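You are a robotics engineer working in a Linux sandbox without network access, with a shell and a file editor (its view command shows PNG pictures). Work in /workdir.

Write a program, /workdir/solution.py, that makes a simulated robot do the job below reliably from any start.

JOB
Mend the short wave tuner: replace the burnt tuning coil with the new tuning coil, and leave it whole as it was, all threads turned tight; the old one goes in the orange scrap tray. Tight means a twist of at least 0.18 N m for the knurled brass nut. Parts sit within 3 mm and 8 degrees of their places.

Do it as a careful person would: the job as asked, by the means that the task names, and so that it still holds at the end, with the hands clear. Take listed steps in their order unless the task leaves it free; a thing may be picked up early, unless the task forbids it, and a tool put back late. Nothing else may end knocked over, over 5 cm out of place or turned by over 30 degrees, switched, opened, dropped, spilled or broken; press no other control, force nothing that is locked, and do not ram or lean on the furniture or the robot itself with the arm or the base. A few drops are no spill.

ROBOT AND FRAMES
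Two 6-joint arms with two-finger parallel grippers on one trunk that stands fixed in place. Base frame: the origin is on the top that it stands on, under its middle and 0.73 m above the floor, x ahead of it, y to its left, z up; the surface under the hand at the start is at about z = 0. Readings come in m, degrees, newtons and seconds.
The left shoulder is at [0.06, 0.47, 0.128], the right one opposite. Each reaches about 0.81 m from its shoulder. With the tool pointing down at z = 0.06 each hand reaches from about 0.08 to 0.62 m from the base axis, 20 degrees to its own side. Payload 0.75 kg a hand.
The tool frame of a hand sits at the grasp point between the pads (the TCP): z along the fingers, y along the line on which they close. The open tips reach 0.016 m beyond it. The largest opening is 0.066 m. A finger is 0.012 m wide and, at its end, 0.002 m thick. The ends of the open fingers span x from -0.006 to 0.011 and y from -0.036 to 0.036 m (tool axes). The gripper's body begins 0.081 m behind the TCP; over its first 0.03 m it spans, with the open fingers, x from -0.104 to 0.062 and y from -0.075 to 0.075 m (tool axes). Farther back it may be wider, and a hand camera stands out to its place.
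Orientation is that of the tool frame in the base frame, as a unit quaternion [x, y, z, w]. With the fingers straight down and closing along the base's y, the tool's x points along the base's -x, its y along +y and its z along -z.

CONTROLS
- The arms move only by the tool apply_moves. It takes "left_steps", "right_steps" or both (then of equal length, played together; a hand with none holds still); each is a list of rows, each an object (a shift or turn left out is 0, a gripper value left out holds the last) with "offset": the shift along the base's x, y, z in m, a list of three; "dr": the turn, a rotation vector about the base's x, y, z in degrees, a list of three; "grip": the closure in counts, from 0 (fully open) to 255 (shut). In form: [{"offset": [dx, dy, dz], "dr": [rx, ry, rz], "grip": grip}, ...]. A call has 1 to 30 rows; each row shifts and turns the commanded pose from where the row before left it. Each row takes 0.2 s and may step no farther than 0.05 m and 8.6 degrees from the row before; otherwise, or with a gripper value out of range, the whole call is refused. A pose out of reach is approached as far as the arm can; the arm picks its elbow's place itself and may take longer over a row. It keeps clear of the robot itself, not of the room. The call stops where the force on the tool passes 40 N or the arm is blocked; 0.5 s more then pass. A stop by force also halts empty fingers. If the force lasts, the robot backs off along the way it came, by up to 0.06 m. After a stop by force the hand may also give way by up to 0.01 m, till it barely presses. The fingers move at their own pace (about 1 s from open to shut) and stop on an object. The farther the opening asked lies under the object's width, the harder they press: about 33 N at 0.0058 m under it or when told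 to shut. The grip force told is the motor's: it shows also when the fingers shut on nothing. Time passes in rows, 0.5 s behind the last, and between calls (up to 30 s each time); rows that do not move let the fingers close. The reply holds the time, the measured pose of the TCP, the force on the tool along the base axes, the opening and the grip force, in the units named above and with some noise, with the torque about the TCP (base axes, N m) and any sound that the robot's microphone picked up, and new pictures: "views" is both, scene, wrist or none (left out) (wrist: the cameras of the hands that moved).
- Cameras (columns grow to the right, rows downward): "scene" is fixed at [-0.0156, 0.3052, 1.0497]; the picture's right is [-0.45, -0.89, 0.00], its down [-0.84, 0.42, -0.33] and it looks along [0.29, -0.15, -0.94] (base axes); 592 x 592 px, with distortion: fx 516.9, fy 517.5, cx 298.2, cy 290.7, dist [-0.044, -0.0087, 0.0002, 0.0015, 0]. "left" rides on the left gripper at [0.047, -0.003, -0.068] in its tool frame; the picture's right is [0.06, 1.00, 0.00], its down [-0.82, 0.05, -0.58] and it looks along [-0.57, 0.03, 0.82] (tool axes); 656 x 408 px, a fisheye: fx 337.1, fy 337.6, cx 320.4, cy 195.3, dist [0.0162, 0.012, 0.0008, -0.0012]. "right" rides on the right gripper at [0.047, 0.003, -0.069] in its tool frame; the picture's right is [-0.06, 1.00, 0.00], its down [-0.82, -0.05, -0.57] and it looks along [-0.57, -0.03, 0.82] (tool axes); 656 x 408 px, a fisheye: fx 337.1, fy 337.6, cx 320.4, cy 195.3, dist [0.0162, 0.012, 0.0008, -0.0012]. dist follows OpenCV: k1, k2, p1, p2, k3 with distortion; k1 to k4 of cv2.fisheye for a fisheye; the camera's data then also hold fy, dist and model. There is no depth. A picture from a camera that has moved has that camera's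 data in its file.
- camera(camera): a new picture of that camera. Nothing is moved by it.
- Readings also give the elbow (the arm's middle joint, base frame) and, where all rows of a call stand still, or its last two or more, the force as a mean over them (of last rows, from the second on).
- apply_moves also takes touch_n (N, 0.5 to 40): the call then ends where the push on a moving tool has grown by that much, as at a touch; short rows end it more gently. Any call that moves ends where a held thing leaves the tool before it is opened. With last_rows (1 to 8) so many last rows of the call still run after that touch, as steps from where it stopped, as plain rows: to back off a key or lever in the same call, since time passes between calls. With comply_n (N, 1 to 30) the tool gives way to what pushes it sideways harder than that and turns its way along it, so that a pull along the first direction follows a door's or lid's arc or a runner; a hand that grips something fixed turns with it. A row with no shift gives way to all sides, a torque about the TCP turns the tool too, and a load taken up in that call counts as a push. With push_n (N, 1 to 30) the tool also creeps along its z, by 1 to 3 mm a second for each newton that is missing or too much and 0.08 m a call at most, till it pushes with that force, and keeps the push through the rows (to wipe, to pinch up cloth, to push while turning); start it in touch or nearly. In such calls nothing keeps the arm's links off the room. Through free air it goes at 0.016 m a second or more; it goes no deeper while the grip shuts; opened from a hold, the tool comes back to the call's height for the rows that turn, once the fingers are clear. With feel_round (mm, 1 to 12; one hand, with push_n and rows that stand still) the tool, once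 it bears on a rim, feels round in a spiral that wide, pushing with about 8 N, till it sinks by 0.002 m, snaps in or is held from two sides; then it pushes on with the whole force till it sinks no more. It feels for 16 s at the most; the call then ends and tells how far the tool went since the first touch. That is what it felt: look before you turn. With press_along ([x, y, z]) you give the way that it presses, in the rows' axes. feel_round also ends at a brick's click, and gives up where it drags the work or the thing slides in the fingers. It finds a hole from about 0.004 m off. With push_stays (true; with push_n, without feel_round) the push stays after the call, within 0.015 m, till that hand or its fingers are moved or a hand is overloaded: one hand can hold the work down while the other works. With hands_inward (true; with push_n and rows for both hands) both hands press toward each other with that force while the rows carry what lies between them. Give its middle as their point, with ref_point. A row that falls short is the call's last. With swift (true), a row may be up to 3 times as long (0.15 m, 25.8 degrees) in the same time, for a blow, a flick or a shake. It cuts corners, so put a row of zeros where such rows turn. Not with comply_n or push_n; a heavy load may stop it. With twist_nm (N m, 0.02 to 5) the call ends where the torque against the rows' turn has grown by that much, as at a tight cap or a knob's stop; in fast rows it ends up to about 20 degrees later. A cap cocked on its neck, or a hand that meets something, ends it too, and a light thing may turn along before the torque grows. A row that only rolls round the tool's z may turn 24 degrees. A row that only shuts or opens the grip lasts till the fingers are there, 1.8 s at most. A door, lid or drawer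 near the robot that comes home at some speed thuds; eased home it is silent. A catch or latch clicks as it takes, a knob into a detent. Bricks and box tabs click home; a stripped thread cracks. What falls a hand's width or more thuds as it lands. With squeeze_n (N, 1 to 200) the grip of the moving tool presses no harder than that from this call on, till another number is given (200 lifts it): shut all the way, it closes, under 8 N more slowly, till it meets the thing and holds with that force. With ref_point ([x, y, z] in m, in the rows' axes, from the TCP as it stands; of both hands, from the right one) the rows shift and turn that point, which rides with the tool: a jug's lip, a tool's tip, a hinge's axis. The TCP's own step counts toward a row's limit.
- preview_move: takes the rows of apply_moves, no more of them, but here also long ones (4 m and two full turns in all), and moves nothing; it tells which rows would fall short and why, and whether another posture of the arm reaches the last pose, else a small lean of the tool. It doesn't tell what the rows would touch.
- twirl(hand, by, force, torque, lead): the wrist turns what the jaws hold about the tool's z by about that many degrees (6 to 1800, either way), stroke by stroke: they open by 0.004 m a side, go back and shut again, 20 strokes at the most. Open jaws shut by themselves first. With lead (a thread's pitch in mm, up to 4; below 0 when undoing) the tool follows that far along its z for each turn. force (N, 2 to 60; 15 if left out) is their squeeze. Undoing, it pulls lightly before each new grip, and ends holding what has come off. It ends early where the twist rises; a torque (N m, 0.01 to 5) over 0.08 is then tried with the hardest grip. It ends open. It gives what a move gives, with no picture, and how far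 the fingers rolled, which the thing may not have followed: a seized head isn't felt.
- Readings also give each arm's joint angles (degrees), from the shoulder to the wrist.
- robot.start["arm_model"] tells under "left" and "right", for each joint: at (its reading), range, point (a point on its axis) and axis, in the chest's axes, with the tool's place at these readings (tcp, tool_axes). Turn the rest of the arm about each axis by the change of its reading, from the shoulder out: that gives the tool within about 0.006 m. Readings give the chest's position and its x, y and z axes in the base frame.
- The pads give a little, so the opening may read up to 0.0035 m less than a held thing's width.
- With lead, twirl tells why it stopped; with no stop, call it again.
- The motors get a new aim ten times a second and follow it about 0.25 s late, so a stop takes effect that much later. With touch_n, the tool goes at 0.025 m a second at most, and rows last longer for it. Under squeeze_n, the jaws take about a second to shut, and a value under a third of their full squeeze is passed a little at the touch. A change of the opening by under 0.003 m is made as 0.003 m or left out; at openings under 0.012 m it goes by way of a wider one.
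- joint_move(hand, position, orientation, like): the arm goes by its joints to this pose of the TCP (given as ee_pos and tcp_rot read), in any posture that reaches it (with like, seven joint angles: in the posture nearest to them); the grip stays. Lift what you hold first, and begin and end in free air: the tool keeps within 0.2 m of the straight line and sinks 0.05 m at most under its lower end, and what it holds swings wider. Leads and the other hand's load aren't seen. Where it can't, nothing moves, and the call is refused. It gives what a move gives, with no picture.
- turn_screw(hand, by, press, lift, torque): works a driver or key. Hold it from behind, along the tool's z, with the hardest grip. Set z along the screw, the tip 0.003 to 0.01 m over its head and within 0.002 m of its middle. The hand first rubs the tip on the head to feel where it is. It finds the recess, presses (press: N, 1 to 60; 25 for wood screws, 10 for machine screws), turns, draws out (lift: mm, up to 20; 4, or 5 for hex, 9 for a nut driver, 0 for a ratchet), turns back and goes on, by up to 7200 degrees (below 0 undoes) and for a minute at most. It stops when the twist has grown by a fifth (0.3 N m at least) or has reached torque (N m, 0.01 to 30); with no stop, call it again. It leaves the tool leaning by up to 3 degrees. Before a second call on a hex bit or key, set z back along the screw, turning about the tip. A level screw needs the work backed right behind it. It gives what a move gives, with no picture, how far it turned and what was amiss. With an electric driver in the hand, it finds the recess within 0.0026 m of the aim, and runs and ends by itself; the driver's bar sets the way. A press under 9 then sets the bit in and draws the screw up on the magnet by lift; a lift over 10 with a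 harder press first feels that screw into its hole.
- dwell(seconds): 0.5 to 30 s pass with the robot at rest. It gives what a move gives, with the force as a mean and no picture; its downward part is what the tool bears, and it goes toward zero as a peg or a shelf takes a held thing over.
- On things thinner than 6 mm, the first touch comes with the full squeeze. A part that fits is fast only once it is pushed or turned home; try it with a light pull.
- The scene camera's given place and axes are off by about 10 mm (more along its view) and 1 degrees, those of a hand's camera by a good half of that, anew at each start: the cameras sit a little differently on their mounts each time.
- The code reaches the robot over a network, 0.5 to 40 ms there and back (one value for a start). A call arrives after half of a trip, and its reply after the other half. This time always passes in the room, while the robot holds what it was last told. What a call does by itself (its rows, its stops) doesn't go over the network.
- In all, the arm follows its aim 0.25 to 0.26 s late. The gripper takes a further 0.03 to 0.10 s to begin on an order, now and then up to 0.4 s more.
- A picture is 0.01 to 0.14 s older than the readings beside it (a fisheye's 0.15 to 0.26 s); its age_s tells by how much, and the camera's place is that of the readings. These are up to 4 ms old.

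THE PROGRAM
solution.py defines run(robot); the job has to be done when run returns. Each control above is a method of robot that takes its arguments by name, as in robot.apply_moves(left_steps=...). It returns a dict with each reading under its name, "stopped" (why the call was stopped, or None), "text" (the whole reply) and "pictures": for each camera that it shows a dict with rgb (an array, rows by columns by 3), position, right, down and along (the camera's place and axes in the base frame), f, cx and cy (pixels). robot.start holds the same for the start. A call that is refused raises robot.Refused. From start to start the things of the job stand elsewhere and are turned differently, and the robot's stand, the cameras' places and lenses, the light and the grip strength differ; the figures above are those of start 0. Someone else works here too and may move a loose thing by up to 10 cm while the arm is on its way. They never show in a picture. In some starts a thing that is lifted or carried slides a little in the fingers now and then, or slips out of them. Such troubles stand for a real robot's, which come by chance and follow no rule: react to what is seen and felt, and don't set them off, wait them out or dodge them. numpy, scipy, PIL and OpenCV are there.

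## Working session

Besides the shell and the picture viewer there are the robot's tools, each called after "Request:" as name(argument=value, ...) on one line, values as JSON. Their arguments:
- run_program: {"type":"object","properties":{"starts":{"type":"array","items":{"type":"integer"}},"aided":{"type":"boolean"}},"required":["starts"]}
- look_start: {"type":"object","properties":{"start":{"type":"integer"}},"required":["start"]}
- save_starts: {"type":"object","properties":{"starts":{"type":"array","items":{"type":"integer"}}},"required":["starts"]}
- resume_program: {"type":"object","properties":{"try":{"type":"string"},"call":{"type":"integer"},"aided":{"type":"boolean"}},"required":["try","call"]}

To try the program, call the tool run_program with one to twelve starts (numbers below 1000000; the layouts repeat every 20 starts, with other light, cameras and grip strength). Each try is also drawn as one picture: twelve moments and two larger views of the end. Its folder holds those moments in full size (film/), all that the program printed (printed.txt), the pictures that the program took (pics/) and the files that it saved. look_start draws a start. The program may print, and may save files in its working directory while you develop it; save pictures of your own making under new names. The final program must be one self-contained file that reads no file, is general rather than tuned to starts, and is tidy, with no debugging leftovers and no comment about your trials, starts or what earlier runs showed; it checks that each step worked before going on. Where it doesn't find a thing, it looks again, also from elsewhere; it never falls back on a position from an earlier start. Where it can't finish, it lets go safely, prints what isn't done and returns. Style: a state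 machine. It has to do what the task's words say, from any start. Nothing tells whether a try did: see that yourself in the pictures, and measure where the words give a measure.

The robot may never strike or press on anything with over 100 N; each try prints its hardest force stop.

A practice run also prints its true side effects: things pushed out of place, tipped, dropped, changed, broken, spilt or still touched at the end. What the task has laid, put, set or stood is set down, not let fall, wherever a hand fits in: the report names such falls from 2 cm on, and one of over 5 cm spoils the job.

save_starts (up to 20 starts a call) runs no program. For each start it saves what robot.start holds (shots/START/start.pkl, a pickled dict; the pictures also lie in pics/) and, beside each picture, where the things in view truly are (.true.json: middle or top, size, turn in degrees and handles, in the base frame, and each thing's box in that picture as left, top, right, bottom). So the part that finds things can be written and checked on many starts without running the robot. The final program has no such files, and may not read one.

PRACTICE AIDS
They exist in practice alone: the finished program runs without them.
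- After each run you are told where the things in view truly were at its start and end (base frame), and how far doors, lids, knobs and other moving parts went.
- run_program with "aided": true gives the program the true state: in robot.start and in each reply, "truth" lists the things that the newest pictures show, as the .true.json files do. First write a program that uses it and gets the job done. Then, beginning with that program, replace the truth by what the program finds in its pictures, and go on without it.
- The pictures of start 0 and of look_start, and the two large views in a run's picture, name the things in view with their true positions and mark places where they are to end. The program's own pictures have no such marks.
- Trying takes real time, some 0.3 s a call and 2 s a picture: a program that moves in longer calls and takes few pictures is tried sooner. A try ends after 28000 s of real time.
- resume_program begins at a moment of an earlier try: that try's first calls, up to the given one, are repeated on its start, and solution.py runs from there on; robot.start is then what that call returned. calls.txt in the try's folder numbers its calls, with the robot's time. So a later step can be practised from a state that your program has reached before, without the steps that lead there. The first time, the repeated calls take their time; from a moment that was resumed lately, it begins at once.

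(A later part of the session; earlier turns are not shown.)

View /tmp/ends.png

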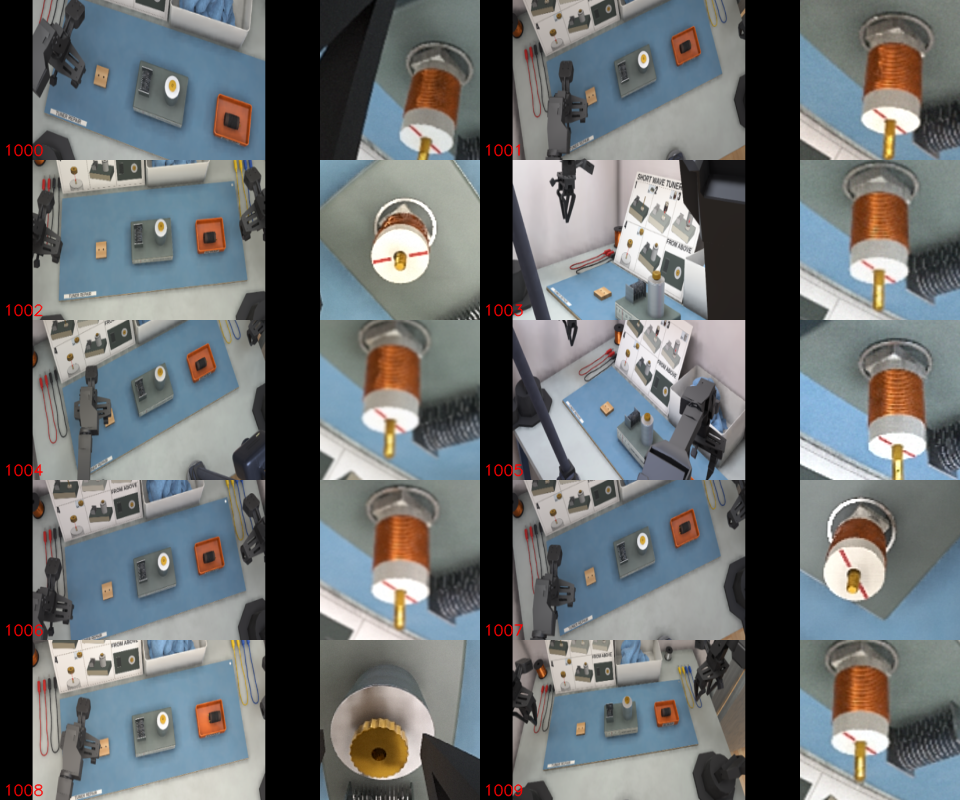

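Request:
run_program(starts=[1010,1011,1012,1013,1014,1015,1016,1017,1018,1019], aided=false)

```text
start 1010: the program ran to its end; ended at 965 s after 852 calls; force stops 0; side effects: none; picture: runs/040_start1010/film.png
truly, at the start (base frame, m): screening can middle [0.345, -0.04, 0.092], turned -90.0 degrees; new tuning coil middle [0.294, 0.243, 0.026], turned 176.0 degrees; knurled brass nut middle [0.345, -0.04, 0.134], turned -90.0 degrees; orange scrap tray top [0.345, -0.28, 0.014], turned -90.0 degrees; tuner case middle [0.345, 0.0, 0.076], turned -90.0 degrees; tuner repair board middle [0.365, 0.0, 0.01], turned -90.0 degrees; orange scrap tray middle [0.345, -0.28, 0.025], turned -90.0 degrees; tuner leaflet middle [0.645, 0.228, 0.133], turned -90.0 degrees; blue antistatic t-shirt middle [0.635, -0.118, 0.049], its own corners (two of the hem, then the upper outer ends) [[0.543, -0.126, 0.01], [0.645, -0.098, 0.007], [0.554, -0.246, 0.017], [0.567, -0.058, 0.006]], the middle of its top edge [0.743, -0.149, 0.01], 12% lying open; washing basket middle [0.643, -0.14, 0.06], turned -90.0 degrees; yellow measuring lead middle [0.462, -0.472, 0.002]
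truly, at the end (base frame, m): screening can middle [0.345, -0.04, 0.092], turned -155.0 degrees; new tuning coil middle [0.345, -0.041, 0.088], turned 89.0 degrees; knurled brass nut middle [0.345, -0.041, 0.134], turned -110.0 degrees; burnt tuning coil middle [0.339, -0.285, 0.03], turned -1.0 degrees; orange scrap tray top [0.345, -0.281, 0.014], turned -90.0 degrees; orange scrap tray middle [0.345, -0.281, 0.025], turned -90.0 degrees; black measuring lead middle [0.461, 0.472, 0.002]; yellow measuring lead middle [0.462, -0.472, 0.002]; red measuring lead middle [0.461, 0.525, 0.002]; blue measuring lead middle [0.461, -0.525, 0.002]; yellow test plug middle [0.592, -0.458, 0.007], turned -90.0 degrees; black test plug middle [0.592, 0.458, 0.007], turned -90.0 degrees; yellow test plug middle [0.592, -0.486, 0.007], turned -90.0 degrees; black test plug middle [0.592, 0.486, 0.007], turned -90.0 degrees; blue test plug middle [0.592, -0.511, 0.007], turned -90.0 degrees; red test plug middle [0.592, 0.511, 0.007], turned -90.0 degrees
After 6.1 turns the nut took 0.29 N m, and 0.33 in a new grip.
The tuner is mended.

start 1011: the program ran to its end; ended at 961 s after 833 calls; force stops 0; side effects: none; picture: runs/040_start1011/film.png
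truly, at the start (base frame, m): screening can middle [0.345, -0.04, 0.092], turned -90.0 degrees; new tuning coil middle [0.384, 0.281, 0.026], turned 176.0 degrees; knurled brass nut middle [0.345, -0.04, 0.134], turned -90.0 degrees; orange scrap tray top [0.345, -0.28, 0.014], turned -90.0 degrees; tuner case middle [0.345, 0.0, 0.076], turned -90.0 degrees; orange scrap tray middle [0.345, -0.28, 0.025], turned -90.0 degrees; tuner repair board middle [0.365, 0.0, 0.01], turned -90.0 degrees; tuner leaflet middle [0.645, 0.228, 0.133], turned -90.0 degrees; blue antistatic t-shirt middle [0.635, -0.118, 0.049], its own corners (two of the hem, then the upper outer ends) [[0.543, -0.126, 0.01], [0.645, -0.098, 0.007], [0.554, -0.246, 0.017], [0.567, -0.058, 0.006]], the middle of its top edge [0.743, -0.149, 0.01], 12% lying open; washing basket middle [0.643, -0.14, 0.06], turned -90.0 degrees; yellow measuring lead middle [0.462, -0.472, 0.002]
truly, at the end (base frame, m): screening can middle [0.344, -0.041, 0.092], turned -92.0 degrees; new tuning coil middle [0.345, -0.041, 0.088], turned 89.0 degrees; knurled brass nut middle [0.345, -0.041, 0.134], turned -149.0 degrees; burnt tuning coil middle [0.348, -0.281, 0.03], turned 179.0 degrees; orange scrap tray top [0.345, -0.28, 0.014], turned -90.0 degrees; orange scrap tray middle [0.345, -0.28, 0.025], turned -90.0 degrees; yellow measuring lead middle [0.462, -0.472, 0.002]; black measuring lead middle [0.461, 0.472, 0.002]; blue measuring lead middle [0.461, -0.525, 0.002]; red measuring lead middle [0.461, 0.525, 0.002]; yellow test plug middle [0.592, -0.458, 0.007], turned -90.0 degrees; yellow test plug middle [0.592, -0.486, 0.007], turned -90.0 degrees; black test plug middle [0.592, 0.458, 0.007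], turned -90.0 degrees; black test plug middle [0.592, 0.486, 0.007], turned -90.0 degrees; blue test plug middle [0.592, -0.511, 0.007], turned -90.0 degrees; red test plug middle [0.592, 0.511, 0.007], turned -90.0 degrees
After 6.1 turns the nut took 0.28 N m, and 0.35 in a new grip.
The tuner is mended.

start 1012: the program ran to its end; ended at 1017 s after 868 calls; force stops 0; side effects: none; picture: runs/040_start1012/film.png
truly, at the start (base frame, m): screening can middle [0.345, 0.01, 0.092], turned -90.0 degrees; new tuning coil middle [0.38, 0.281, 0.026], turned -2.0 degrees; knurled brass nut middle [0.345, 0.01, 0.134], turned -90.0 degrees; orange scrap tray top [0.345, -0.23, 0.014], turned -90.0 degrees; tuner case middle [0.345, 0.05, 0.076], turned -90.0 degrees; orange scrap tray middle [0.345, -0.23, 0.025], turned -90.0 degrees; tuner repair board middle [0.365, 0.05, 0.01], turned -90.0 degrees; tuner leaflet middle [0.645, 0.278, 0.133], turned -90.0 degrees; blue antistatic t-shirt middle [0.635, -0.068, 0.049], its own corners (two of the hem, then the upper outer ends) [[0.543, -0.076, 0.01], [0.645, -0.048, 0.007], [0.554, -0.196, 0.017], [0.567, -0.008, 0.006]], the middle of its top edge [0.743, -0.099, 0.01], 12% lying open; washing basket middle [0.643, -0.09, 0.06], turned -90.0 degrees; yellow measuring lead middle [0.462, -0.422, 0.002]
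truly, at the end (base frame, m): screening can middle [0.343, 0.01, 0.092], turned -90.0 degrees; knurled brass nut middle [0.344, 0.01, 0.134], turned -80.0 degrees; burnt tuning coil middle [0.346, -0.233, 0.03], turned 179.0 degrees; orange scrap tray top [0.345, -0.23, 0.014], turned -90.0 degrees; orange scrap tray middle [0.345, -0.23, 0.025], turned -90.0 degrees; yellow measuring lead middle [0.462, -0.422, 0.002]; blue measuring lead middle [0.461, -0.475, 0.002]; black measuring lead middle [0.461, 0.522, 0.002]; red measuring lead middle [0.461, 0.575, 0.002]; yellow test plug middle [0.592, -0.408, 0.007], turned -90.0 degrees; yellow test plug middle [0.592, -0.436, 0.007], turned -90.0 degrees; blue test plug middle [0.592, -0.461, 0.007], turned -90.0 degrees; blue test plug middle [0.592, -0.489, 0.007], turned -90.0 degrees; black test plug middle [0.592, 0.508, 0.007], turned -90.0 degrees; tuner case middle [0.344, 0.05, 0.076], turned -91.0 degrees; black test plug middle [0.592, 0.536, 0.007], turned -90.0 degrees
After 6.1 turns the nut took 0.34 N m, and 0.35 in a new grip.
The tuner is mended.

start 1013: the program ran to its end; ended at 964 s after 836 calls; force stops 0; side effects: none; picture: runs/040_start1013/film.png
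truly, at the start (base frame, m): screening can middle [0.345, -0.04, 0.092], turned -90.0 degrees; new tuning coil middle [0.363, 0.301, 0.026], turned -174.0 degrees; knurled brass nut middle [0.345, -0.04, 0.134], turned -90.0 degrees; orange scrap tray top [0.345, -0.28, 0.014], turned -90.0 degrees; tuner case middle [0.345, 0.0, 0.076], turned -90.0 degrees; tuner repair board middle [0.365, 0.0, 0.01], turned -90.0 degrees; orange scrap tray middle [0.345, -0.28, 0.025], turned -90.0 degrees; tuner leaflet middle [0.645, 0.228, 0.133], turned -90.0 degrees; blue antistatic t-shirt middle [0.635, -0.118, 0.049], its own corners (two of the hem, then the upper outer ends) [[0.543, -0.126, 0.01], [0.645, -0.098, 0.007], [0.554, -0.246, 0.017], [0.567, -0.058, 0.006]], the middle of its top edge [0.743, -0.149, 0.01], 12% lying open; washing basket middle [0.643, -0.14, 0.06], turned -90.0 degrees
truly, at the end (base frame, m): screening can middle [0.345, -0.041, 0.092], turned -90.0 degrees; new tuning coil middle [0.345, -0.041, 0.088], turned 89.0 degrees; burnt tuning coil middle [0.347, -0.281, 0.03], turned 179.0 degrees; orange scrap tray top [0.345, -0.281, 0.014], turned -90.0 degrees; orange scrap tray middle [0.345, -0.281, 0.025], turned -90.0 degrees; yellow measuring lead middle [0.462, -0.472, 0.002]; black measuring lead middle [0.461, 0.472, 0.002]; blue measuring lead middle [0.461, -0.525, 0.002]; red measuring lead middle [0.461, 0.525, 0.002]; yellow test plug middle [0.592, -0.458, 0.007], turned -90.0 degrees; yellow test plug middle [0.592, -0.486, 0.007], turned -90.0 degrees; black test plug middle [0.592, 0.486, 0.007], turned -90.0 degrees; blue test plug middle [0.592, -0.511, 0.007], turned -90.0 degrees; red test plug middle [0.592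, 0.511, 0.007], turned -90.0 degrees; blue test plug middle [0.592, -0.539, 0.007], turned -90.0 degrees; red test plug middle [0.592, 0.539, 0.007], turned -90.0 degrees
After 6.0 turns the nut took 0.30 N m, and 0.30 in a new grip.
The tuner is mended.

start 1014: the program ran to its end; ended at 962 s after 837 calls; force stops 0; side effects: none; picture: runs/040_start1014/film.png
truly, at the start (base frame, m): screening can middle [0.345, 0.06, 0.092], turned -90.0 degrees; new tuning coil middle [0.279, 0.228, 0.026], turned -174.0 degrees; knurled brass nut middle [0.345, 0.06, 0.134], turned -90.0 degrees; orange scrap tray top [0.345, -0.18, 0.014], turned -90.0 degrees; tuner case middle [0.345, 0.1, 0.076], turned -90.0 degrees; orange scrap tray middle [0.345, -0.18, 0.025], turned -90.0 degrees; tuner repair board middle [0.365, 0.1, 0.01], turned -90.0 degrees; tuner leaflet middle [0.645, 0.328, 0.133], turned -90.0 degrees; blue antistatic t-shirt middle [0.635, -0.018, 0.049], its own corners (two of the hem, then the upper outer ends) [[0.543, -0.026, 0.01], [0.645, 0.002, 0.007], [0.554, -0.146, 0.017], [0.567, 0.042, 0.006]], the middle of its top edge [0.743, -0.049, 0.01], 12% lying open; black measuring lead middle [0.461, 0.572, 0.002]; washing basket middle [0.643, -0.04, 0.06], turned -90.0 degrees; yellow measuring lead middle [0.462, -0.372, 0.002]
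truly, at the end (base frame, m): screening can middle [0.344, 0.06, 0.092], turned -89.0 degrees; knurled brass nut middle [0.345, 0.06, 0.134], turned -95.0 degrees; burnt tuning coil middle [0.341, -0.182, 0.03], turned 179.0 degrees; orange scrap tray top [0.345, -0.18, 0.014], turned -90.0 degrees; blue measuring lead middle [0.461, -0.425, 0.002]; yellow measuring lead middle [0.462, -0.372, 0.002]; orange scrap tray middle [0.345, -0.18, 0.025], turned -90.0 degrees; black measuring lead middle [0.461, 0.572, 0.002]; tuner case middle [0.345, 0.1, 0.076], turned -90.0 degrees; red measuring lead middle [0.461, 0.625, 0.002]; tuner repair board middle [0.365, 0.1, 0.01], turned -90.0 degrees; blue test plug middle [0.592, -0.411, 0.007], turned -90.0 degrees; yellow test plug middle [0.592, -0.386, 0.007], turned -90.0 degrees; tuner leaflet middle [0.645, 0.328, 0.133], turned -90.0 degrees; blue test plug middle [0.592, -0.439, 0.007], turned -90.0 degrees; yellow test plug middle [0.592, -0.358, 0.007], turned -90.0 degrees
After 6.2 turns the nut took 0.29 N m, and 0.37 in a new grip.
The tuner is mended.

start 1015: the program ran to its end; ended at 962 s after 847 calls; force stops 0; side effects: none; picture: runs/040_start1015/film.png
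truly, at the start (base frame, m): screening can middle [0.345, -0.09, 0.092], turned -90.0 degrees; new tuning coil middle [0.329, 0.136, 0.026], turned -114.0 degrees; knurled brass nut middle [0.345, -0.09, 0.134], turned -90.0 degrees; orange scrap tray top [0.345, -0.33, 0.014], turned -90.0 degrees; tuner case middle [0.345, -0.05, 0.076], turned -90.0 degrees; orange scrap tray middle [0.345, -0.33, 0.025], turned -90.0 degrees; tuner repair board middle [0.365, -0.05, 0.01], turned -90.0 degrees; yellow measuring lead middle [0.462, -0.522, 0.002]; blue antistatic t-shirt middle [0.635, -0.168, 0.049], its own corners (two of the hem, then the upper outer ends) [[0.543, -0.176, 0.01], [0.645, -0.148, 0.007], [0.554, -0.296, 0.017], [0.567, -0.108, 0.006]], the middle of its top edge [0.743, -0.199, 0.01], 12% lying open; washing basket middle [0.643, -0.19, 0.06], turned -90.0 degrees; tuner leaflet middle [0.645, 0.178, 0.133], turned -90.0 degrees; blue measuring lead middle [0.461, -0.575, 0.002]; yellow test plug middle [0.592, -0.508, 0.007], turned -90.0 degrees
truly, at the end (base frame, m): screening can middle [0.344, -0.092, 0.092], turned -92.0 degrees; new tuning coil middle [0.344, -0.092, 0.088], turned -89.0 degrees; knurled brass nut middle [0.344, -0.092, 0.134], turned -79.0 degrees; burnt tuning coil middle [0.345, -0.332, 0.03], turned 0.0 degrees; orange scrap tray top [0.344, -0.331, 0.014], turned -90.0 degrees; orange scrap tray middle [0.344, -0.331, 0.025], turned -90.0 degrees; black measuring lead middle [0.461, 0.422, 0.002]; red measuring lead middle [0.461, 0.475, 0.002]; yellow measuring lead middle [0.462, -0.522, 0.002]; blue measuring lead middle [0.461, -0.575, 0.002]; black test plug middle [0.592, 0.408, 0.007], turned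 -90.0 degrees; black test plug middle [0.592, 0.436, 0.007], turned -90.0 degrees; red test plug middle [0.592, 0.461, 0.007], turned -90.0 degrees; red test plug middle [0.592, 0.489, 0.007], turned -90.0 degrees; yellow test plug middle [0.592, -0.508, 0.007], turned -90.0 degrees; tuner case middle [0.344, -0.052, 0.076], turned -90.0 degrees
After 6.2 turns the nut took 0.29 N m, and 0.33 in a new grip.
The tuner is mended.

start 1016: the program ran to its end; ended at 985 s after 838 calls; force stops 0; side effects: none; picture: runs/040_start1016/film.png
truly, at the start (base frame, m): screening can middle [0.345, 0.06, 0.092], turned -90.0 degrees; new tuning coil middle [0.382, 0.266, 0.026], turned 176.0 degrees; knurled brass nut middle [0.345, 0.06, 0.134], turned -90.0 degrees; orange scrap tray top [0.345, -0.18, 0.014], turned -90.0 degrees; tuner case middle [0.345, 0.1, 0.076], turned -90.0 degrees; orange scrap tray middle [0.345, -0.18, 0.025], turned -90.0 degrees; tuner repair board middle [0.365, 0.1, 0.01], turned -90.0 degrees; tuner leaflet middle [0.645, 0.328, 0.133], turned -90.0 degrees; blue antistatic t-shirt middle [0.635, -0.018, 0.049], its own corners (two of the hem, then the upper outer ends) [[0.543, -0.026, 0.01], [0.645, 0.002, 0.007], [0.554, -0.146, 0.017], [0.567, 0.042, 0.006]], the middle of its top edge [0.743, -0.049, 0.01], 12% lying open; washing basket middle [0.643, -0.04, 0.06], turned -90.0 degrees; yellow measuring lead middle [0.462, -0.372, 0.002]
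truly, at the end (base frame, m): screening can middle [0.344, 0.059, 0.092], turned -89.0 degrees; knurled brass nut middle [0.344, 0.059, 0.134], turned -127.0 degrees; burnt tuning coil middle [0.347, -0.18, 0.03], turned 1.0 degrees; orange scrap tray top [0.345, -0.18, 0.014], turned -90.0 degrees; blue measuring lead middle [0.461, -0.425, 0.002]; yellow measuring lead middle [0.462, -0.372, 0.002]; orange scrap tray middle [0.345, -0.18, 0.025], turned -90.0 degrees; black measuring lead middle [0.461, 0.572, 0.002]; tuner case middle [0.344, 0.099, 0.076], turned -90.0 degrees; red measuring lead middle [0.461, 0.625, 0.002]; blue test plug middle [0.592, -0.411, 0.007], turned -90.0 degrees; yellow test plug middle [0.592, -0.386, 0.007], turned -90.0 degrees; tuner repair board middle [0.365, 0.099, 0.01], turned -90.0 degrees; blue test plug middle [0.592, -0.439, 0.007], turned -90.0 degrees; yellow test plug middle [0.592, -0.358, 0.007], turned -90.0 degrees; tuner leaflet middle [0.645, 0.328, 0.133], turned -90.0 degrees
After 6.1 turns the nut took 0.30 N m, and 0.33 in a new grip.
The tuner is mended.

start 1017: the program ran to its end; ended at 998 s after 864 calls; force stops 0; side effects: none; picture: runs/040_start1017/film.png
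truly, at the start (base frame, m): screening can middle [0.345, -0.09, 0.092], turned -90.0 degrees; new tuning coil middle [0.292, 0.147, 0.026], turned 180.0 degrees; knurled brass nut middle [0.345, -0.09, 0.134], turned -90.0 degrees; orange scrap tray top [0.345, -0.33, 0.014], turned -90.0 degrees; red measuring lead middle [0.461, 0.475, 0.002]; black measuring lead middle [0.461, 0.422, 0.002]; orange scrap tray middle [0.345, -0.33, 0.025], turned -90.0 degrees; tuner case middle [0.345, -0.05, 0.076], turned -90.0 degrees; tuner repair board middle [0.365, -0.05, 0.01], turned -90.0 degrees; red test plug middle [0.592, 0.461, 0.007], turned -90.0 degrees; red test plug middle [0.592, 0.489, 0.007], turned -90.0 degrees; black test plug middle [0.592, 0.436, 0.007], turned -90.0 degrees; black test plug middle [0.592, 0.408, 0.007], turned -90.0 degrees; reel of enamelled wire middle [0.697, 0.52, 0.031], turned -90.0 degrees; blue antistatic t-shirt middle [0.635, -0.168, 0.049], its own corners (two of the hem, then the upper outer ends) [[0.543, -0.176, 0.01], [0.645, -0.148, 0.007], [0.554, -0.296, 0.017], [0.567, -0.108, 0.006]], the middle of its top edge [0.743, -0.199, 0.01], 12% lying open; tuner leaflet middle [0.645, 0.178, 0.133], turned -90.0 degrees
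truly, at the end (base frame, m): screening can middle [0.343, -0.092, 0.092], turned -90.0 degrees; new tuning coil middle [0.343, -0.092, 0.088], turned 90.0 degrees; knurled brass nut middle [0.343, -0.092, 0.134], turned -124.0 degrees; burnt tuning coil middle [0.346, -0.333, 0.03], turned -1.0 degrees; orange scrap tray top [0.345, -0.331, 0.014], turned -90.0 degrees; orange scrap tray middle [0.345, -0.331, 0.025], turned -90.0 degrees; black measuring lead middle [0.461, 0.422, 0.002]; red measuring lead middle [0.461, 0.475, 0.002]; yellow measuring lead middle [0.462, -0.522, 0.002]; blue measuring lead middle [0.461, -0.575, 0.002]; black test plug middle [0.592, 0.408, 0.007], turned -90.0 degrees; black test plug middle [0.592, 0.436, 0.007], turned -90.0 degrees; red test plug middle [0.592, 0.461, 0.007], turned -90.0 degrees; red test plug middle [0.592, 0.489, 0.007], turned -90.0 degrees; yellow test plug middle [0.592, -0.508, 0.007], turned -90.0 degrees; yellow test plug middle [0.592, -0.536, 0.007], turned -90.0 degrees
Trouble in putting the nut on the rod: the nut is not where it was
After 6.2 turns the nut took 0.29 N m, and 0.29 in a new grip.
The tuner is mended.

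start 1018: the program ran to its end; ended at 953 s after 826 calls; force stops 0; side effects: none; picture: runs/040_start1018/film.png
truly, at the start (base frame, m): screening can middle [0.345, 0.06, 0.092], turned -90.0 degrees; new tuning coil middle [0.273, 0.231, 0.026], turned -174.0 degrees; knurled brass nut middle [0.345, 0.06, 0.134], turned -90.0 degrees; orange scrap tray top [0.345, -0.18, 0.014], turned -90.0 degrees; tuner case middle [0.345, 0.1, 0.076], turned -90.0 degrees; orange scrap tray middle [0.345, -0.18, 0.025], turned -90.0 degrees; tuner repair board middle [0.365, 0.1, 0.01], turned -90.0 degrees; tuner leaflet middle [0.645, 0.328, 0.133], turned -90.0 degrees; blue antistatic t-shirt middle [0.635, -0.018, 0.049], its own corners (two of the hem, then the upper outer ends) [[0.543, -0.026, 0.01], [0.645, 0.002, 0.007], [0.554, -0.146, 0.017], [0.567, 0.042, 0.006]], the middle of its top edge [0.743, -0.049, 0.01], 12% lying open; washing basket middle [0.643, -0.04, 0.06], turned -90.0 degrees; black measuring lead middle [0.461, 0.572, 0.002]
truly, at the end (base frame, m): screening can middle [0.343, 0.06, 0.092], turned -92.0 degrees; knurled brass nut middle [0.344, 0.06, 0.134], turned -62.0 degrees; burnt tuning coil middle [0.351, -0.179, 0.03], turned 50.0 degrees; orange scrap tray top [0.345, -0.18, 0.014], turned -90.0 degrees; blue measuring lead middle [0.461, -0.425, 0.002]; yellow measuring lead middle [0.462, -0.372, 0.002]; orange scrap tray middle [0.345, -0.18, 0.025], turned -90.0 degrees; black measuring lead middle [0.461, 0.572, 0.002]; tuner case middle [0.344, 0.1, 0.076], turned -90.0 degrees; red measuring lead middle [0.461, 0.625, 0.002]; tuner repair board middle [0.365, 0.1, 0.01], turned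 -90.0 degrees; blue test plug middle [0.592, -0.411, 0.007], turned -90.0 degrees; yellow test plug middle [0.592, -0.386, 0.007], turned -90.0 degrees; blue test plug middle [0.592, -0.439, 0.007], turned -90.0 degrees; yellow test plug middle [0.592, -0.358, 0.007], turned -90.0 degrees; tuner leaflet middle [0.645, 0.328, 0.133], turned -90.0 degrees
Trouble in putting the new coil on the rod: the new coil has left the fingers
After 6.1 turns the nut took 0.33 N m, and 0.36 in a new grip.
The tuner is mended.

start 1019: the program ran to its end; ended at 672 s after 394 calls; force stops 0; side effects: none; picture: runs/040_start1019/film.png
truly, at the start (base frame, m): screening can middle [0.345, -0.09, 0.092], turned -90.0 degrees; new tuning coil middle [0.364, 0.26, 0.026], turned 175.0 degrees; knurled brass nut middle [0.345, -0.09, 0.134], turned -90.0 degrees; orange scrap tray top [0.345, -0.33, 0.014], turned -90.0 degrees; tuner case middle [0.345, -0.05, 0.076], turned -90.0 degrees; tuner repair board middle [0.365, -0.05, 0.01], turned -90.0 degrees; orange scrap tray middle [0.345, -0.33, 0.025], turned -90.0 degrees; blue antistatic t-shirt middle [0.635, -0.168, 0.049], its own corners (two of the hem, then the upper outer ends) [[0.543, -0.176, 0.01], [0.645, -0.148, 0.007], [0.554, -0.296, 0.017], [0.567, -0.108, 0.006]], the middle of its top edge [0.743, -0.199, 0.01], 12% lying open; washing basket middle [0.643, -0.19, 0.06], turned -90.0 degrees; tuner leaflet middle [0.645, 0.178, 0.133], turned -90.0 degrees
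truly, at the end (base frame, m): screening can middle [0.339, -0.093, 0.105], turned -80.0 degrees; new tuning coil middle [0.364, 0.26, 0.026], turned 175.0 degrees; knurled brass nut middle [0.158, -0.172, 0.007], turned -67.0 degrees; orange scrap tray top [0.345, -0.33, 0.014], turned -90.0 degrees; orange scrap tray middle [0.345, -0.33, 0.025], turned -90.0 degrees; black measuring lead middle [0.461, 0.422, 0.002]; red measuring lead middle [0.461, 0.475, 0.002]; yellow measuring lead middle [0.462, -0.522, 0.002]; blue measuring lead middle [0.461, -0.575, 0.002]; black test plug middle [0.592, 0.408, 0.007], turned -90.0 degrees; black test plug middle [0.592, 0.436, 0.007], turned -90.0 degrees; red test plug middle [0.592, 0.461, 0.007], turned -90.0 degrees; red test plug middle [0.592, 0.489, 0.007], turned -90.0 degrees; yellow test plug middle [0.592, -0.508, 0.007], turned -90.0 degrees; tuner case middle [0.345, -0.05, 0.076], turned -90.0 degrees; yellow test plug middle [0.592, -0.536, 0.007], turned -90.0 degrees
Trouble in taking off the can: the can has left the fingers
Trouble in getting the hands free and finding what is lost: the left hand did not get where it had to go
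Trouble in getting the hands free and finding what is lost: the left hand did not get where it had to go
Trouble in getting the hands free and finding what is lost: the left hand did not get where it had to go
Trouble in getting the hands free and finding what is lost: the left hand did not get where it had to go
Not done: taking off the can, and the steps after it.
```

View /workdir/runs/040_start1019/film.png

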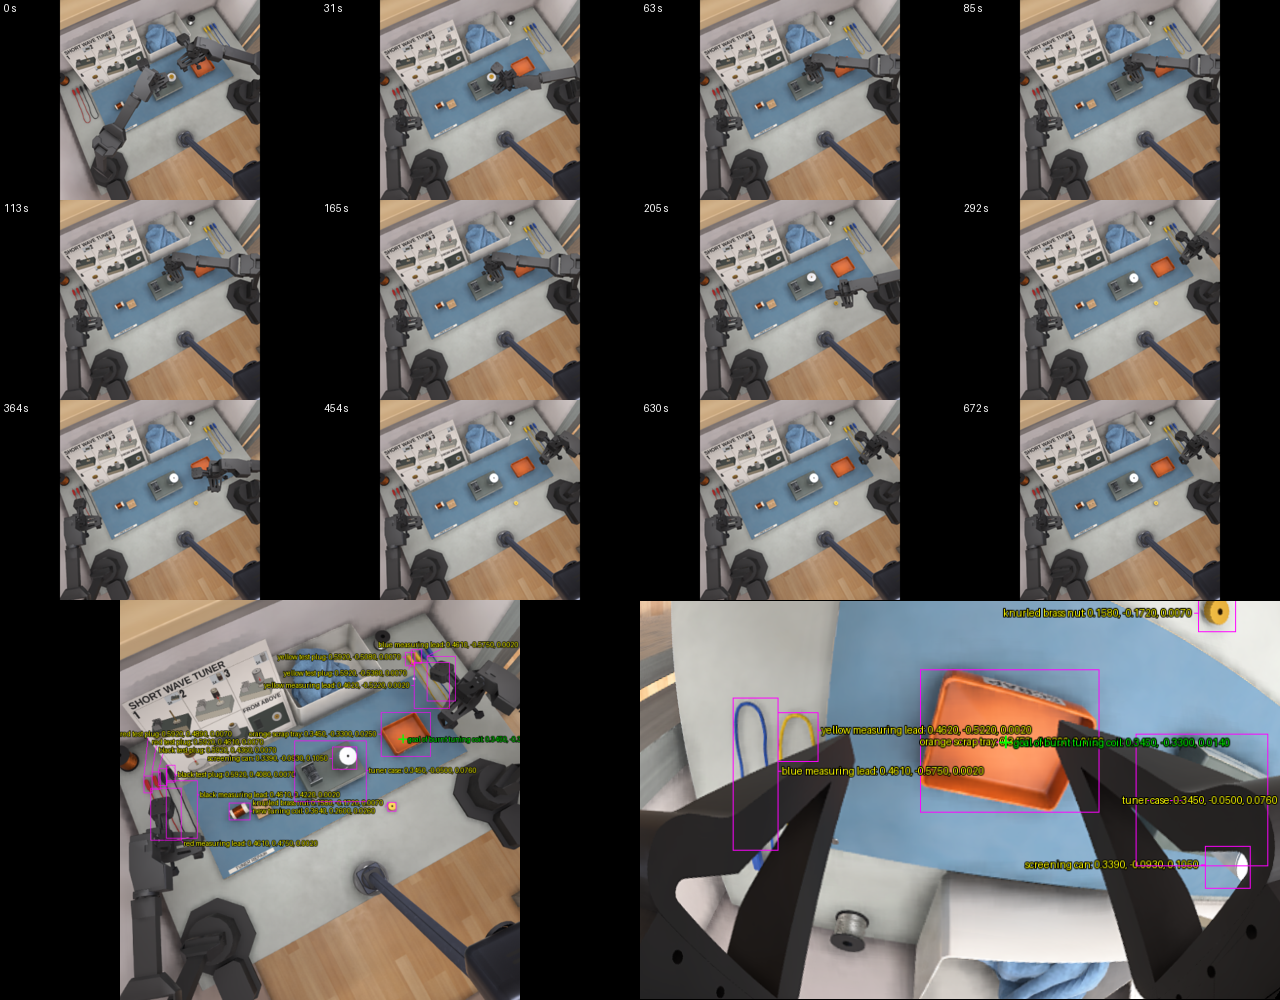

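```bash
cd /workdir; ls runs/040_start1019/pics | grep png | tr '\n' ' '; echo; awk 'NR>=175' runs/040_start1019/calls.txt | awk '{printf "%s:%s:%s ", $1,$2,substr($4,1,3)}' | fold -w 4000; echo; cat runs/040_start1019/pics/002_right.json; python3 dev/t_ends.py 040
```

```text
000_left.png 000_right.png 000_scene.png 001_left.png 002_right.png 007_left.png 010_left.png 014_left.png 019_right.png 022_right.png 026_right.png 030_right.png 034_left.png 040_right.png 045_right.png 054_right.png 064_right.png 073_right.png 083_right.png 092_right.png 105_right.png 118_right.png 132_right.png 151_right.png 155_right.png 166_right.png 169_right.png 172_right.png 188_right.png 195_right.png 199_right.png 202_right.png 205_right.png 209_right.png 212_right.png 217_left.png 220_left.png 224_right.png 229_left.png 234_right.png 237_right.png 240_right.png 243_right.png 248_left.png 252_right.png 260_right.png 263_right.png 266_right.png 270_right.png 273_right.png 276_right.png 281_left.png 284_left.png 288_right.png 293_left.png 297_right.png 300_right.png 303_right.png 307_right.png 311_left.png 315_right.png 323_right.png 326_right.png 329_right.png 332_right.png 336_right.png 339_right.png 343_left.png 346_left.png 351_right.png 355_left.png 359_right.png 362_right.png 366_right.png 369_right.png 373_left.png 377_right.png 385_right.png 388_right.png 391_right.png 394_right.png 397_right.png 401_right.png 405_left.png 408_left.png 412_right.png 416_left.png 421_right.png 424_right.png 427_right.png 430_right.png 434_left.png 439_right.png 
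175:260.3:app 176:261.4:dwe 177:261.4:cam 178:266.3:app 179:267.4:dwe 180:267.4:cam 181:271.3:app 182:273.8:app 183:275.0:dwe 184:275.0:cam 185:278.5:app 186:279.7:dwe 187:279.7:cam 188:284.7:app 189:287.5:app 190:288.6:dwe 191:288.6:cam 192:292.1:app 193:295.5:app 194:296.6:dwe 195:296.6:cam 196:303.2:app 197:306.6:app 198:307.7:dwe 199:307.8:cam 200:312.2:app 201:313.3:dwe 202:313.3:cam 203:316.7:app 204:317.9:dwe 205:317.9:cam 206:322.2:app 207:323.3:dwe 208:323.3:cam 209:327.1:app 210:330.0:app 211:331.2:dwe 212:331.2:cam 213:334.9:app 214:336.7:app 215:337.8:dwe 216:337.8:cam 217:341.3:app 218:343.0:app 219:344.8:app 220:345.5:joi 221:347.9:app 222:349.0:dwe 223:349.0:cam 224:353.4:app 225:354.5:dwe 226:354.5:cam 227:359.6:app 228:360.8:dwe 229:360.8:cam 230:363.7:app 231:364.8:dwe 232:364.8:cam 233:369.0:app 234:370.1:dwe 235:370.1:cam 236:375.3:app 237:376.4:dwe 238:376.5:cam 239:380.2:app 240:382.7:app 241:383.9:dwe 242:383.9:cam 243:387.7:app 244:388.9:dwe 245:388.9:cam 246:393.6:app 247:396.4:app 248:397.5:dwe 249:397.6:cam 250:400.9:app 251:404.3:app 252:405.5:dwe 253:405.5:cam 254:411.4:app 255:414.7:app 256:415.9:dwe 257:415.9:cam 258:420.2:app 259:421.3:dwe 260:421.3:cam 261:424.5:app 262:425.6:dwe 263:425.6:cam 264:430.2:app 265:431.3:dwe 266:431.3:cam 267:435.3:app 268:438.2:app 269:439.4:dwe 270:439.4:cam 271:443.9:app 272:445.7:app 273:446.8:dwe 274:446.8:cam 275:450.4:app 276:452.1:app 277:453.6:app 278:454.4:joi 279:456.9:app 280:458.1:dwe 281:458.1:cam 282:463.1:app 283:464.2:dwe 284:464.2:cam 285:469.6:app 286:470.7:dwe 287:470.8:cam 288:474.0:app 289:475.1:dwe 290:475.1:cam 291:479.2:app 292:480.4:dwe 293:480.4:cam 294:486.0:app 295:487.1:dwe 296:487.2:cam 297:490.8:app 298:493.3:app 299:494.4:dwe 300:494.5:cam 301:497.5:app 302:498.6:dwe 303:498.6:cam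 304:503.1:app 305:505.9:app 306:507.0:dwe 307:507.0:cam 308:510.4:app 309:513.8:app 310:514.9:dwe 311:514.9:cam 312:520.2:app 313:523.5:app 314:524.7:dwe 315:524.7:cam 316:529.0:app 317:530.1:dwe 318:530.1:cam 319:533.0:app 320:534.1:dwe 321:534.1:cam 322:538.3:app 323:539.4:dwe 324:539.4:cam 325:543.2:app 326:546.2:app 327:547.3:dwe 328:547.4:cam 329:551.2:app 330:552.9:app 331:554.0:dwe 332:554.1:cam 333:557.2:app 334:558.9:app 335:560.6:app 336:561.4:joi 337:563.7:app 338:564.9:dwe 339:564.9:cam 340:569.6:app 341:570.8:dwe 342:570.8:cam 343:576.7:app 344:577.8:dwe 345:577.8:cam 346:581.4:app 347:582.5:dwe 348:582.6:cam 349:586.5:app 350:587.6:dwe 351:587.7:cam 352:593.3:app 353:594.4:dwe 354:594.4:cam 355:598.5:app 356:601.0:app 357:602.2:dwe 358:602.2:cam 359:606.0:app 360:607.1:dwe 361:607.1:cam 362:611.9:app 363:614.7:app 364:615.8:dwe 365:615.8:cam 366:619.2:app 367:622.7:app 368:623.9:dwe 369:623.9:cam 370:630.1:app 371:633.5:app 372:634.6:dwe 373:634.6:cam 374:639.2:app 375:640.3:dwe 376:640.3:cam 377:643.1:app 378:644.3:dwe 379:644.3:cam 380:648.4:app 381:649.5:dwe 382:649.5:cam 383:653.3:app 384:656.4:app 385:657.5:dwe 386:657.5:cam 387:661.3:app 388:663.1:app 389:664.2:dwe 390:664.2:cam 391:667.4:app 392:669.1:app 393:670.9:app 394:671.6:joi 
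{"position": [0.2626, -0.1649, 0.3371], "right": [0.0543, 0.9985, -0.0134], "down": [0.8246, -0.0374, 0.5645], "along": [0.5631, -0.0418, -0.8253], "f": 337.1, "cx": 320.4, "cy": 195.3, "fy": 337.6, "dist": [0.0162, 0.012, 0.0008, -0.0012], "model": "fisheye", "age_s": 0.226}
```

View /tmp/ends.png

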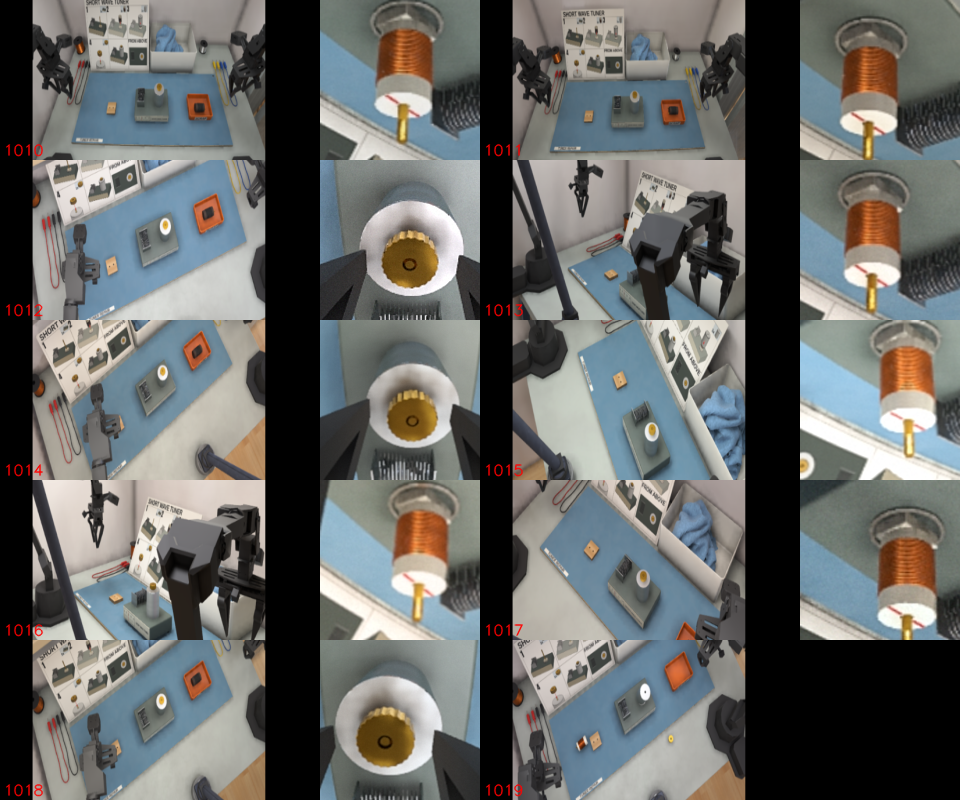

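```bash
cd /workdir; python3 - <<'EOF'
import cv2,numpy as np,glob
ims=[cv2.imread(f'runs/040_start1019/pics/{n}_right.png') for n in ('172','188','195','199','202')]
ims.append(cv2.imread(sorted(glob.glob('runs/040_start1013/pics/*_right.png'),key=lambda p:int(p.split('/')[-1].split('_')[0]))[-1]))
ims=[cv2.resize(i,None,fx=.75,fy=.75,interpolation=cv2.INTER_AREA) for i in ims]
cv2.imwrite('/tmp/m.png',np.vstack([np.hstack(ims[:3]),np.hstack(ims[3:])]))
EOF
cat dev/p7_bench.py
```

```text
# ---------------------------------------------------------------- the bench

Hold = namedtuple("Hold", "part grasp")


def load_pose(arm):
    return arm.tool @ arm.held.grasp.inv()


def convincing(found):
    return found.found >= 28 and found.share > 0.5


def plausible(found):
    return found.found >= 22 and found.share > (0.3 if found.found >= 50 else 0.4)


def likelier(expected, other):
    """The fit at the expected place, unless the other is clearly better."""
    return other if other.share > expected.share + 0.1 and other.found > expected.found else expected


def right_way_round(view, part, outline, found, doubt):
    """The fit as it is, unless the part's two ends show clearly that it is the other way round."""
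    flipped = part.flipped(found.pose)
    other = fit(view, outline, flipped, doubt, view.reach(flipped.p, spread(2 * MM, 0)))
    return other if merit(other) > 1.12 * merit(found) else found


class Bench:
    """What is known of the things on the board, and how pictures keep it up to date."""

    def __init__(self, robot):
        self.survey = Survey(robot)
        self.on_rod = {part: part.home for part in (BURNT, CAN, NUT)}
        self.places, self.gains = {}, {}
        self.robot_posts = [Cylinder(Pose(arm.shoulder), 0.08, -1, 0.03) for arm in robot.arms]
        self.robot_posts.append(Cylinder(Pose(), 0.08, 0, 1))
        self.board = np.array([[np.inf, np.inf], [-np.inf, -np.inf]])

    @property
    def tuner(self):
        return self.survey.tuner

    def pose_of(self, thing):
        return self.tuner + Z * self.on_rod[thing] if thing in self.on_rod else self.places.get(thing)

    def floor(self, places):
        """The height of the board, or of the bench in front of it."""
        return BOARD_TOP * (places[..., 0] > self.board[0, 0])

    def is_on_rod(self, pose):
        return norm((pose.p - self.tuner.p)[:2]) < 9 * MM and pose.axis[2] > 0.9

    def is_home(self, part, within=1.5 * MM):
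        return abs(self.on_rod.get(part, np.inf) - part.home) < within

    def is_in_tray(self, part):
        if part not in self.places or TRAY not in self.places:
            return False
        middle = self.places[TRAY].inv() @ part.middle(self.places[part])
        return bool(((middle > TRAY.low) & (middle < TRAY.high))[:2].all())

    def is_parked(self, part):
        if part not in self.places:
            return False
        middle = self.tuner.inv() @ part.middle(self.places[part])
        return norm(middle[:2] - PARKING[part]).min() < 0.02

    def forget(self, thing):
        self.on_rod.pop(thing, None)
        self.places.pop(thing, None)

    def note(self, thing, pose):
        self.forget(thing)
        if isinstance(thing, Part) and self.is_on_rod(pose):
            self.on_rod[thing] = max(pose.p[2], thing.home)
        elif isinstance(thing, Part):
            self.places[thing] = pose + Z * max(0, self.floor(thing.middle(pose)) - thing.surface(pose)[:, 2].min())
        else:
            self.places[thing] = upright(pose.p * [1, 1, 0], heading(pose.R[:, 0]))

    def tuner_solids(self, without):
        """The tuner with all that is on its rod."""
        return ([TUNER.solid(self.tuner), Box(self.tuner, *CAPACITOR), Cylinder(self.tuner, ROD_RADIUS, 0, ROD_TOP)]
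                + [part.solid(self.pose_of(part)) for part in self.on_rod if part is not without])

    def solids(self, without=None):
        """All that a hand must not touch; the things behind the board count as a stepped wall."""
        near, far = min(self.board[0, 0], 0.25), np.clip(self.board[1, 0], 0.45, 0.8)
        solids = [Box(Pose(), -np.ones(3), np.array([1, 1, 0])),
                  Box(Pose(X * near), np.array([-3 * MM, -1, -1]), np.array([1, 1, BOARD_TOP])), *self.robot_posts,
                  Box(Pose(X * far), np.array([0, -1, 0]), np.array([1, 1, 0.15])),
                  Box(Pose(X * far), np.array([0.07, -1, 0]), np.array([1, 1, 0.28]))]
        if self.survey.knows_tuner:
            solids += self.tuner_solids(without)
        for thing, pose in self.places.items():
            if thing is TRAY:
                for low, high in zip(TRAY.low + [[0, 0, 0], [0, 0, 0], [0, 0, 0], [0.096, 0, 0], [0, 0.126, 0]],
                                     TRAY.high - [[0, 0, 0.026], [0.096, 0, 0], [0, 0.126, 0], [0, 0, 0], [0, 0, 0]]):
                    solids.append(Box(pose, low, high))
            elif thing is not without:
                solids.append(thing.solid(pose))
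        return solids

    def tuner_outline(self, eye):
        edges, top = TUNER.outline(eye), max([0.07, *self.on_rod.values()])
        if top < ROD_TOP - 6 * MM:
            return edges + rod_outline(eye, top + 2 * MM)
        if self.is_home(CAN):
            edges.append(ring(CAN.radius, CAN.home, pale_edge))
        if self.is_home(NUT, 0.7 * MM):
            edges.append(half_ring(eye, NUT.radius, NUT.home, ends(is_brass), False, 40))
        return edges

    def view(self, picture, arm):
        view = View(picture, arm, self.gains.get(arm))
        self.gains[arm] = view.gain
        self.survey.drift(view)
        if arm not in self.survey.known_mounts and arm.width > OPENING - 4 * MM:
            self.survey.see_fingers(view)
        return view

    def see_tuner(self, view):
        """Looks for the tuner where it was, then allows for a nudge, then searches the view."""
        survey = self.survey
        if survey.knows_tuner:
            if survey.see_tuner(view, self.tuner_outline):
                return True
            survey.loosen(6 * MM, 3 * DEG)
            if survey.see_tuner(view, self.tuner_outline):
                return True
        return survey.find_tuner(view, self.tuner_outline)

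    def see_board(self, view):
        mask = (is_board(cv2.blur(view.image, (5, 5))) & (view.hidden == 0)).astype(np.uint8)
        count, labels, stats, _ = cv2.connectedComponentsWithStats(cv2.erode(mask, np.ones((3, 3), np.uint8)))
        if count > 1 and stats[1:, 4].max() > 12000:
            pixels = np.argwhere(labels == 1 + stats[1:, 4].argmax())[::11, ::-1].astype(float)
            points = view.at_height(pixels, BOARD_TOP)
            near = points[norm(points - view.pose.p) < 1.8 * view.pose.p[2], :2]
            if len(near) > 100:
                low, high = np.percentile(near, [0.3, 99.7], axis=0)
                self.board = np.array([np.minimum(self.board[0], low), np.maximum(self.board[1], high)])

    def see_hold(self, view):
        """Measures how the held part sits between the fingers, in which it may have slid or swung."""
        part, grasp = view.arm.held
        grip = grasp.inv() @ (-Z * part.grip_depth)
        to_base = np.kron(np.eye(2), view.tool.R) @ lever(grasp.inv().p - grip)
        doubt = to_base @ spread(np.array([2, 0.7, 2]) * MM, np.array([0.8, 4, 0.8]) * DEG) @ to_base.T
        found = as_before = fit(view, part.held_outline, load_pose(view.arm), doubt, 12)
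        if found.share < 0.7:
            guesses = [view.tool @ Pose(grip, turn(Y * angle)) @ Pose(-grip) @ grasp.inv()
                       for angle in np.arange(-56, 57, 8) * DEG]
            shifts = grid(view.tool.R[:, 0] * 2.5 * MM, view.tool.axis * 2.5 * MM, int(part.length / (8 * MM)) + 2)
            found = likelier(found, best_fit(view, part.held_outline, guesses, shifts, 2.5 * MM, doubt))
        if part in (NUT, NEW):
            found = right_way_round(view, part, part.held_outline, found, doubt)
        if convincing(found):
            view.arm.held = Hold(part, found.pose.inv() @ view.tool)
        view.cover(part.surface(load_pose(view.arm)))
        return convincing(found) or plausible(as_before)

    def fit_on_rod(self, view, part):
        doubt = self.survey.doubt(view, self.pose_of(part).p) + spread([0.4 * MM, 0.4 * MM, 3 * MM], 1 * DEG)
        heights = np.arange(part.home, ROD_TOP + part.mouth + 2 * MM, 2 * MM)
        return best_fit(view, part.outline, [self.tuner + Z * z for z in heights], np.zeros((1, 3)), 2 * MM, doubt)

    def fit_in_place(self, view, thing):
        pose = self.places[thing]
        found = fit(view, thing.outline, pose, thing.doubt, view.reach(pose.p, spread(2 * MM, 0)))
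        return found if found.share > 0.7 else likelier(found, search(view, thing, thing.outline, [pose], thing.doubt))

    def could_show(self, view, thing, pose):
        """Whether a thing could be at `pose`, clear of the tuner, and would be in plain sight there."""
        if not self.may_be_at(thing, pose.p):
            return False
        if isinstance(thing, Block):
            return True
        if self.is_on_rod(pose):
            return pose.p[2] > thing.home - 6 * MM
        if view.shows(view.project(thing.surface(pose))).mean() < 0.75:
            return False
        inner = min(thing.radius, thing.length / 2)
        core = pose @ np.linspace(-Z * inner, Z * (inner - thing.length), 4)
        sight = np.linspace(thing.middle(pose), view.pose.p, 80)
        return all(distance(solid, core).min() > inner - 6 * MM and distance(solid, sight).min() > 3 * MM
                   for solid in self.tuner_solids(thing))

    def see(self, view, thing):
        """The thing's pose as this view shows it, at its known place or else within a push of it; or None."""
        found = (self.fit_on_rod(view, thing) if thing in self.on_rod
                 else self.fit_in_place(view, thing) if thing in self.places else NO_FIT)
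        if not convincing(found):
            other = search(view, thing, thing.outline, list(self.guesses(view, thing)), thing.doubt,
                           lambda pose: self.could_show(view, thing, pose))
            if convincing(other) and merit(other) > (27 if thing is CAN else 20):
                found = likelier(found, other)
        if found.found and isinstance(thing, Part) and not self.is_on_rod(found.pose):
            found = right_way_round(view, thing, thing.outline, found, thing.doubt)
        if not plausible(found):
            return None
        self.note(thing, found.pose)
        return self.places.get(thing, found.pose)

    def refresh(self, view, without=None):
        """Looks again at the loose things whose places are in the view."""
        for thing, pose in list(self.places.items()):
            in_view = view.shows(view.project(pose.p), hiding=thing is not TRAY)
            if thing is not without and in_view and norm(pose.p - view.pose.p) < 0.4:
                self.see(view, thing)

    def guesses(self, view, thing):
        """Poses on the board, on the tuner's deck, on the can and on the rod that would suit the view."""
        ledges = []
        if isinstance(thing, Part):
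            yield from (self.tuner + Z * z for z in np.arange(thing.home, ROD_TOP + thing.mouth + 2 * MM, 5 * MM))
            ledges.append((TUNER.solid(self.tuner), DECK))
        if thing is NUT and CAN in self.on_rod:
            ledges.append((CAN.solid(self.pose_of(CAN)), self.on_rod[CAN]))
        pixels = [pixel for pixel in patches(view, thing) if self.may_be_at(thing, view.at_height(pixel, 0.04))]
        for pixel in pixels[:12]:
            yield from thing.rests(view, pixel, self.floor(view.at_height(pixel, 2 * BOARD_TOP)))
            for solid, top in ledges:
                yield from (pose for pose in thing.rests(view, pixel, top)
                            if distance(solid, thing.middle(pose)[None] * [1, 1, 0] + Z * top)[0] < 5 * MM)

    def may_be_at(self, thing, place):
        known = self.pose_of(thing)
        if known is not None and norm((place - known.p)[:2]) > 0.16:
            return False
        return bool(((place[:2] > self.board[0] - [0.27, 0.15]) & (place[:2] < self.board[1] + [-0.01, 0.15])).all())

    def free_spots(self, part, spots):
        """Those of the spots round the tuner that are level and have room for the part."""
        spots = self.tuner @ np.c_[spots, np.zeros(len(spots))]
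        spots[:, 2] = self.floor(spots)
        room = max(part.radius, part.length / 2)
        on_board = ((spots[:, :2] > self.board[0] + room) & (spots[:, :2] < self.board[1] - room)).all(1)
        before_board = (spots[:, 0] < self.board[0, 0] - room - 0.01) & (norm(spots) > 0.195)
        gaps = np.min([distance(solid, spots + Z * 8 * MM) for solid in self.solids(part)[2:]], axis=0)
        return spots[(on_board | before_board) & (gaps > room + 0.018)]


# Places to put parts aside, in the tuner's frame.  The nut goes on the bench, as the board gives under the work.
PARKING = {NUT: [(-0.185, -0.08), (-0.185, 0.08), (-0.185, -0.14), (-0.185, 0.14), (-0.185, -0.21), (-0.185, 0.21),
                 (-0.22, -0.15), (-0.22, 0.15), (-0.105, 0.06), (-0.105, -0.06)],
           CAN: [(-0.1, -0.125), (-0.1, 0.19), (-0.105, -0.09), (-0.105, 0.16), (-0.105, -0.19), (0.115, -0.10),
                 (0.12, 0.06)]}
SPARE_ROOM = [(-0.06, 0.22), (-0.03, -0.115), (0.0, 0.2), (0.04, -0.115), (-0.08, 0.3), (-0.1, -0.125), (0.08, 0.22),
              (0.0, 0.36), (0.11, -0.14), (0.09, 0.32), (-0.11, 0.12)]
```

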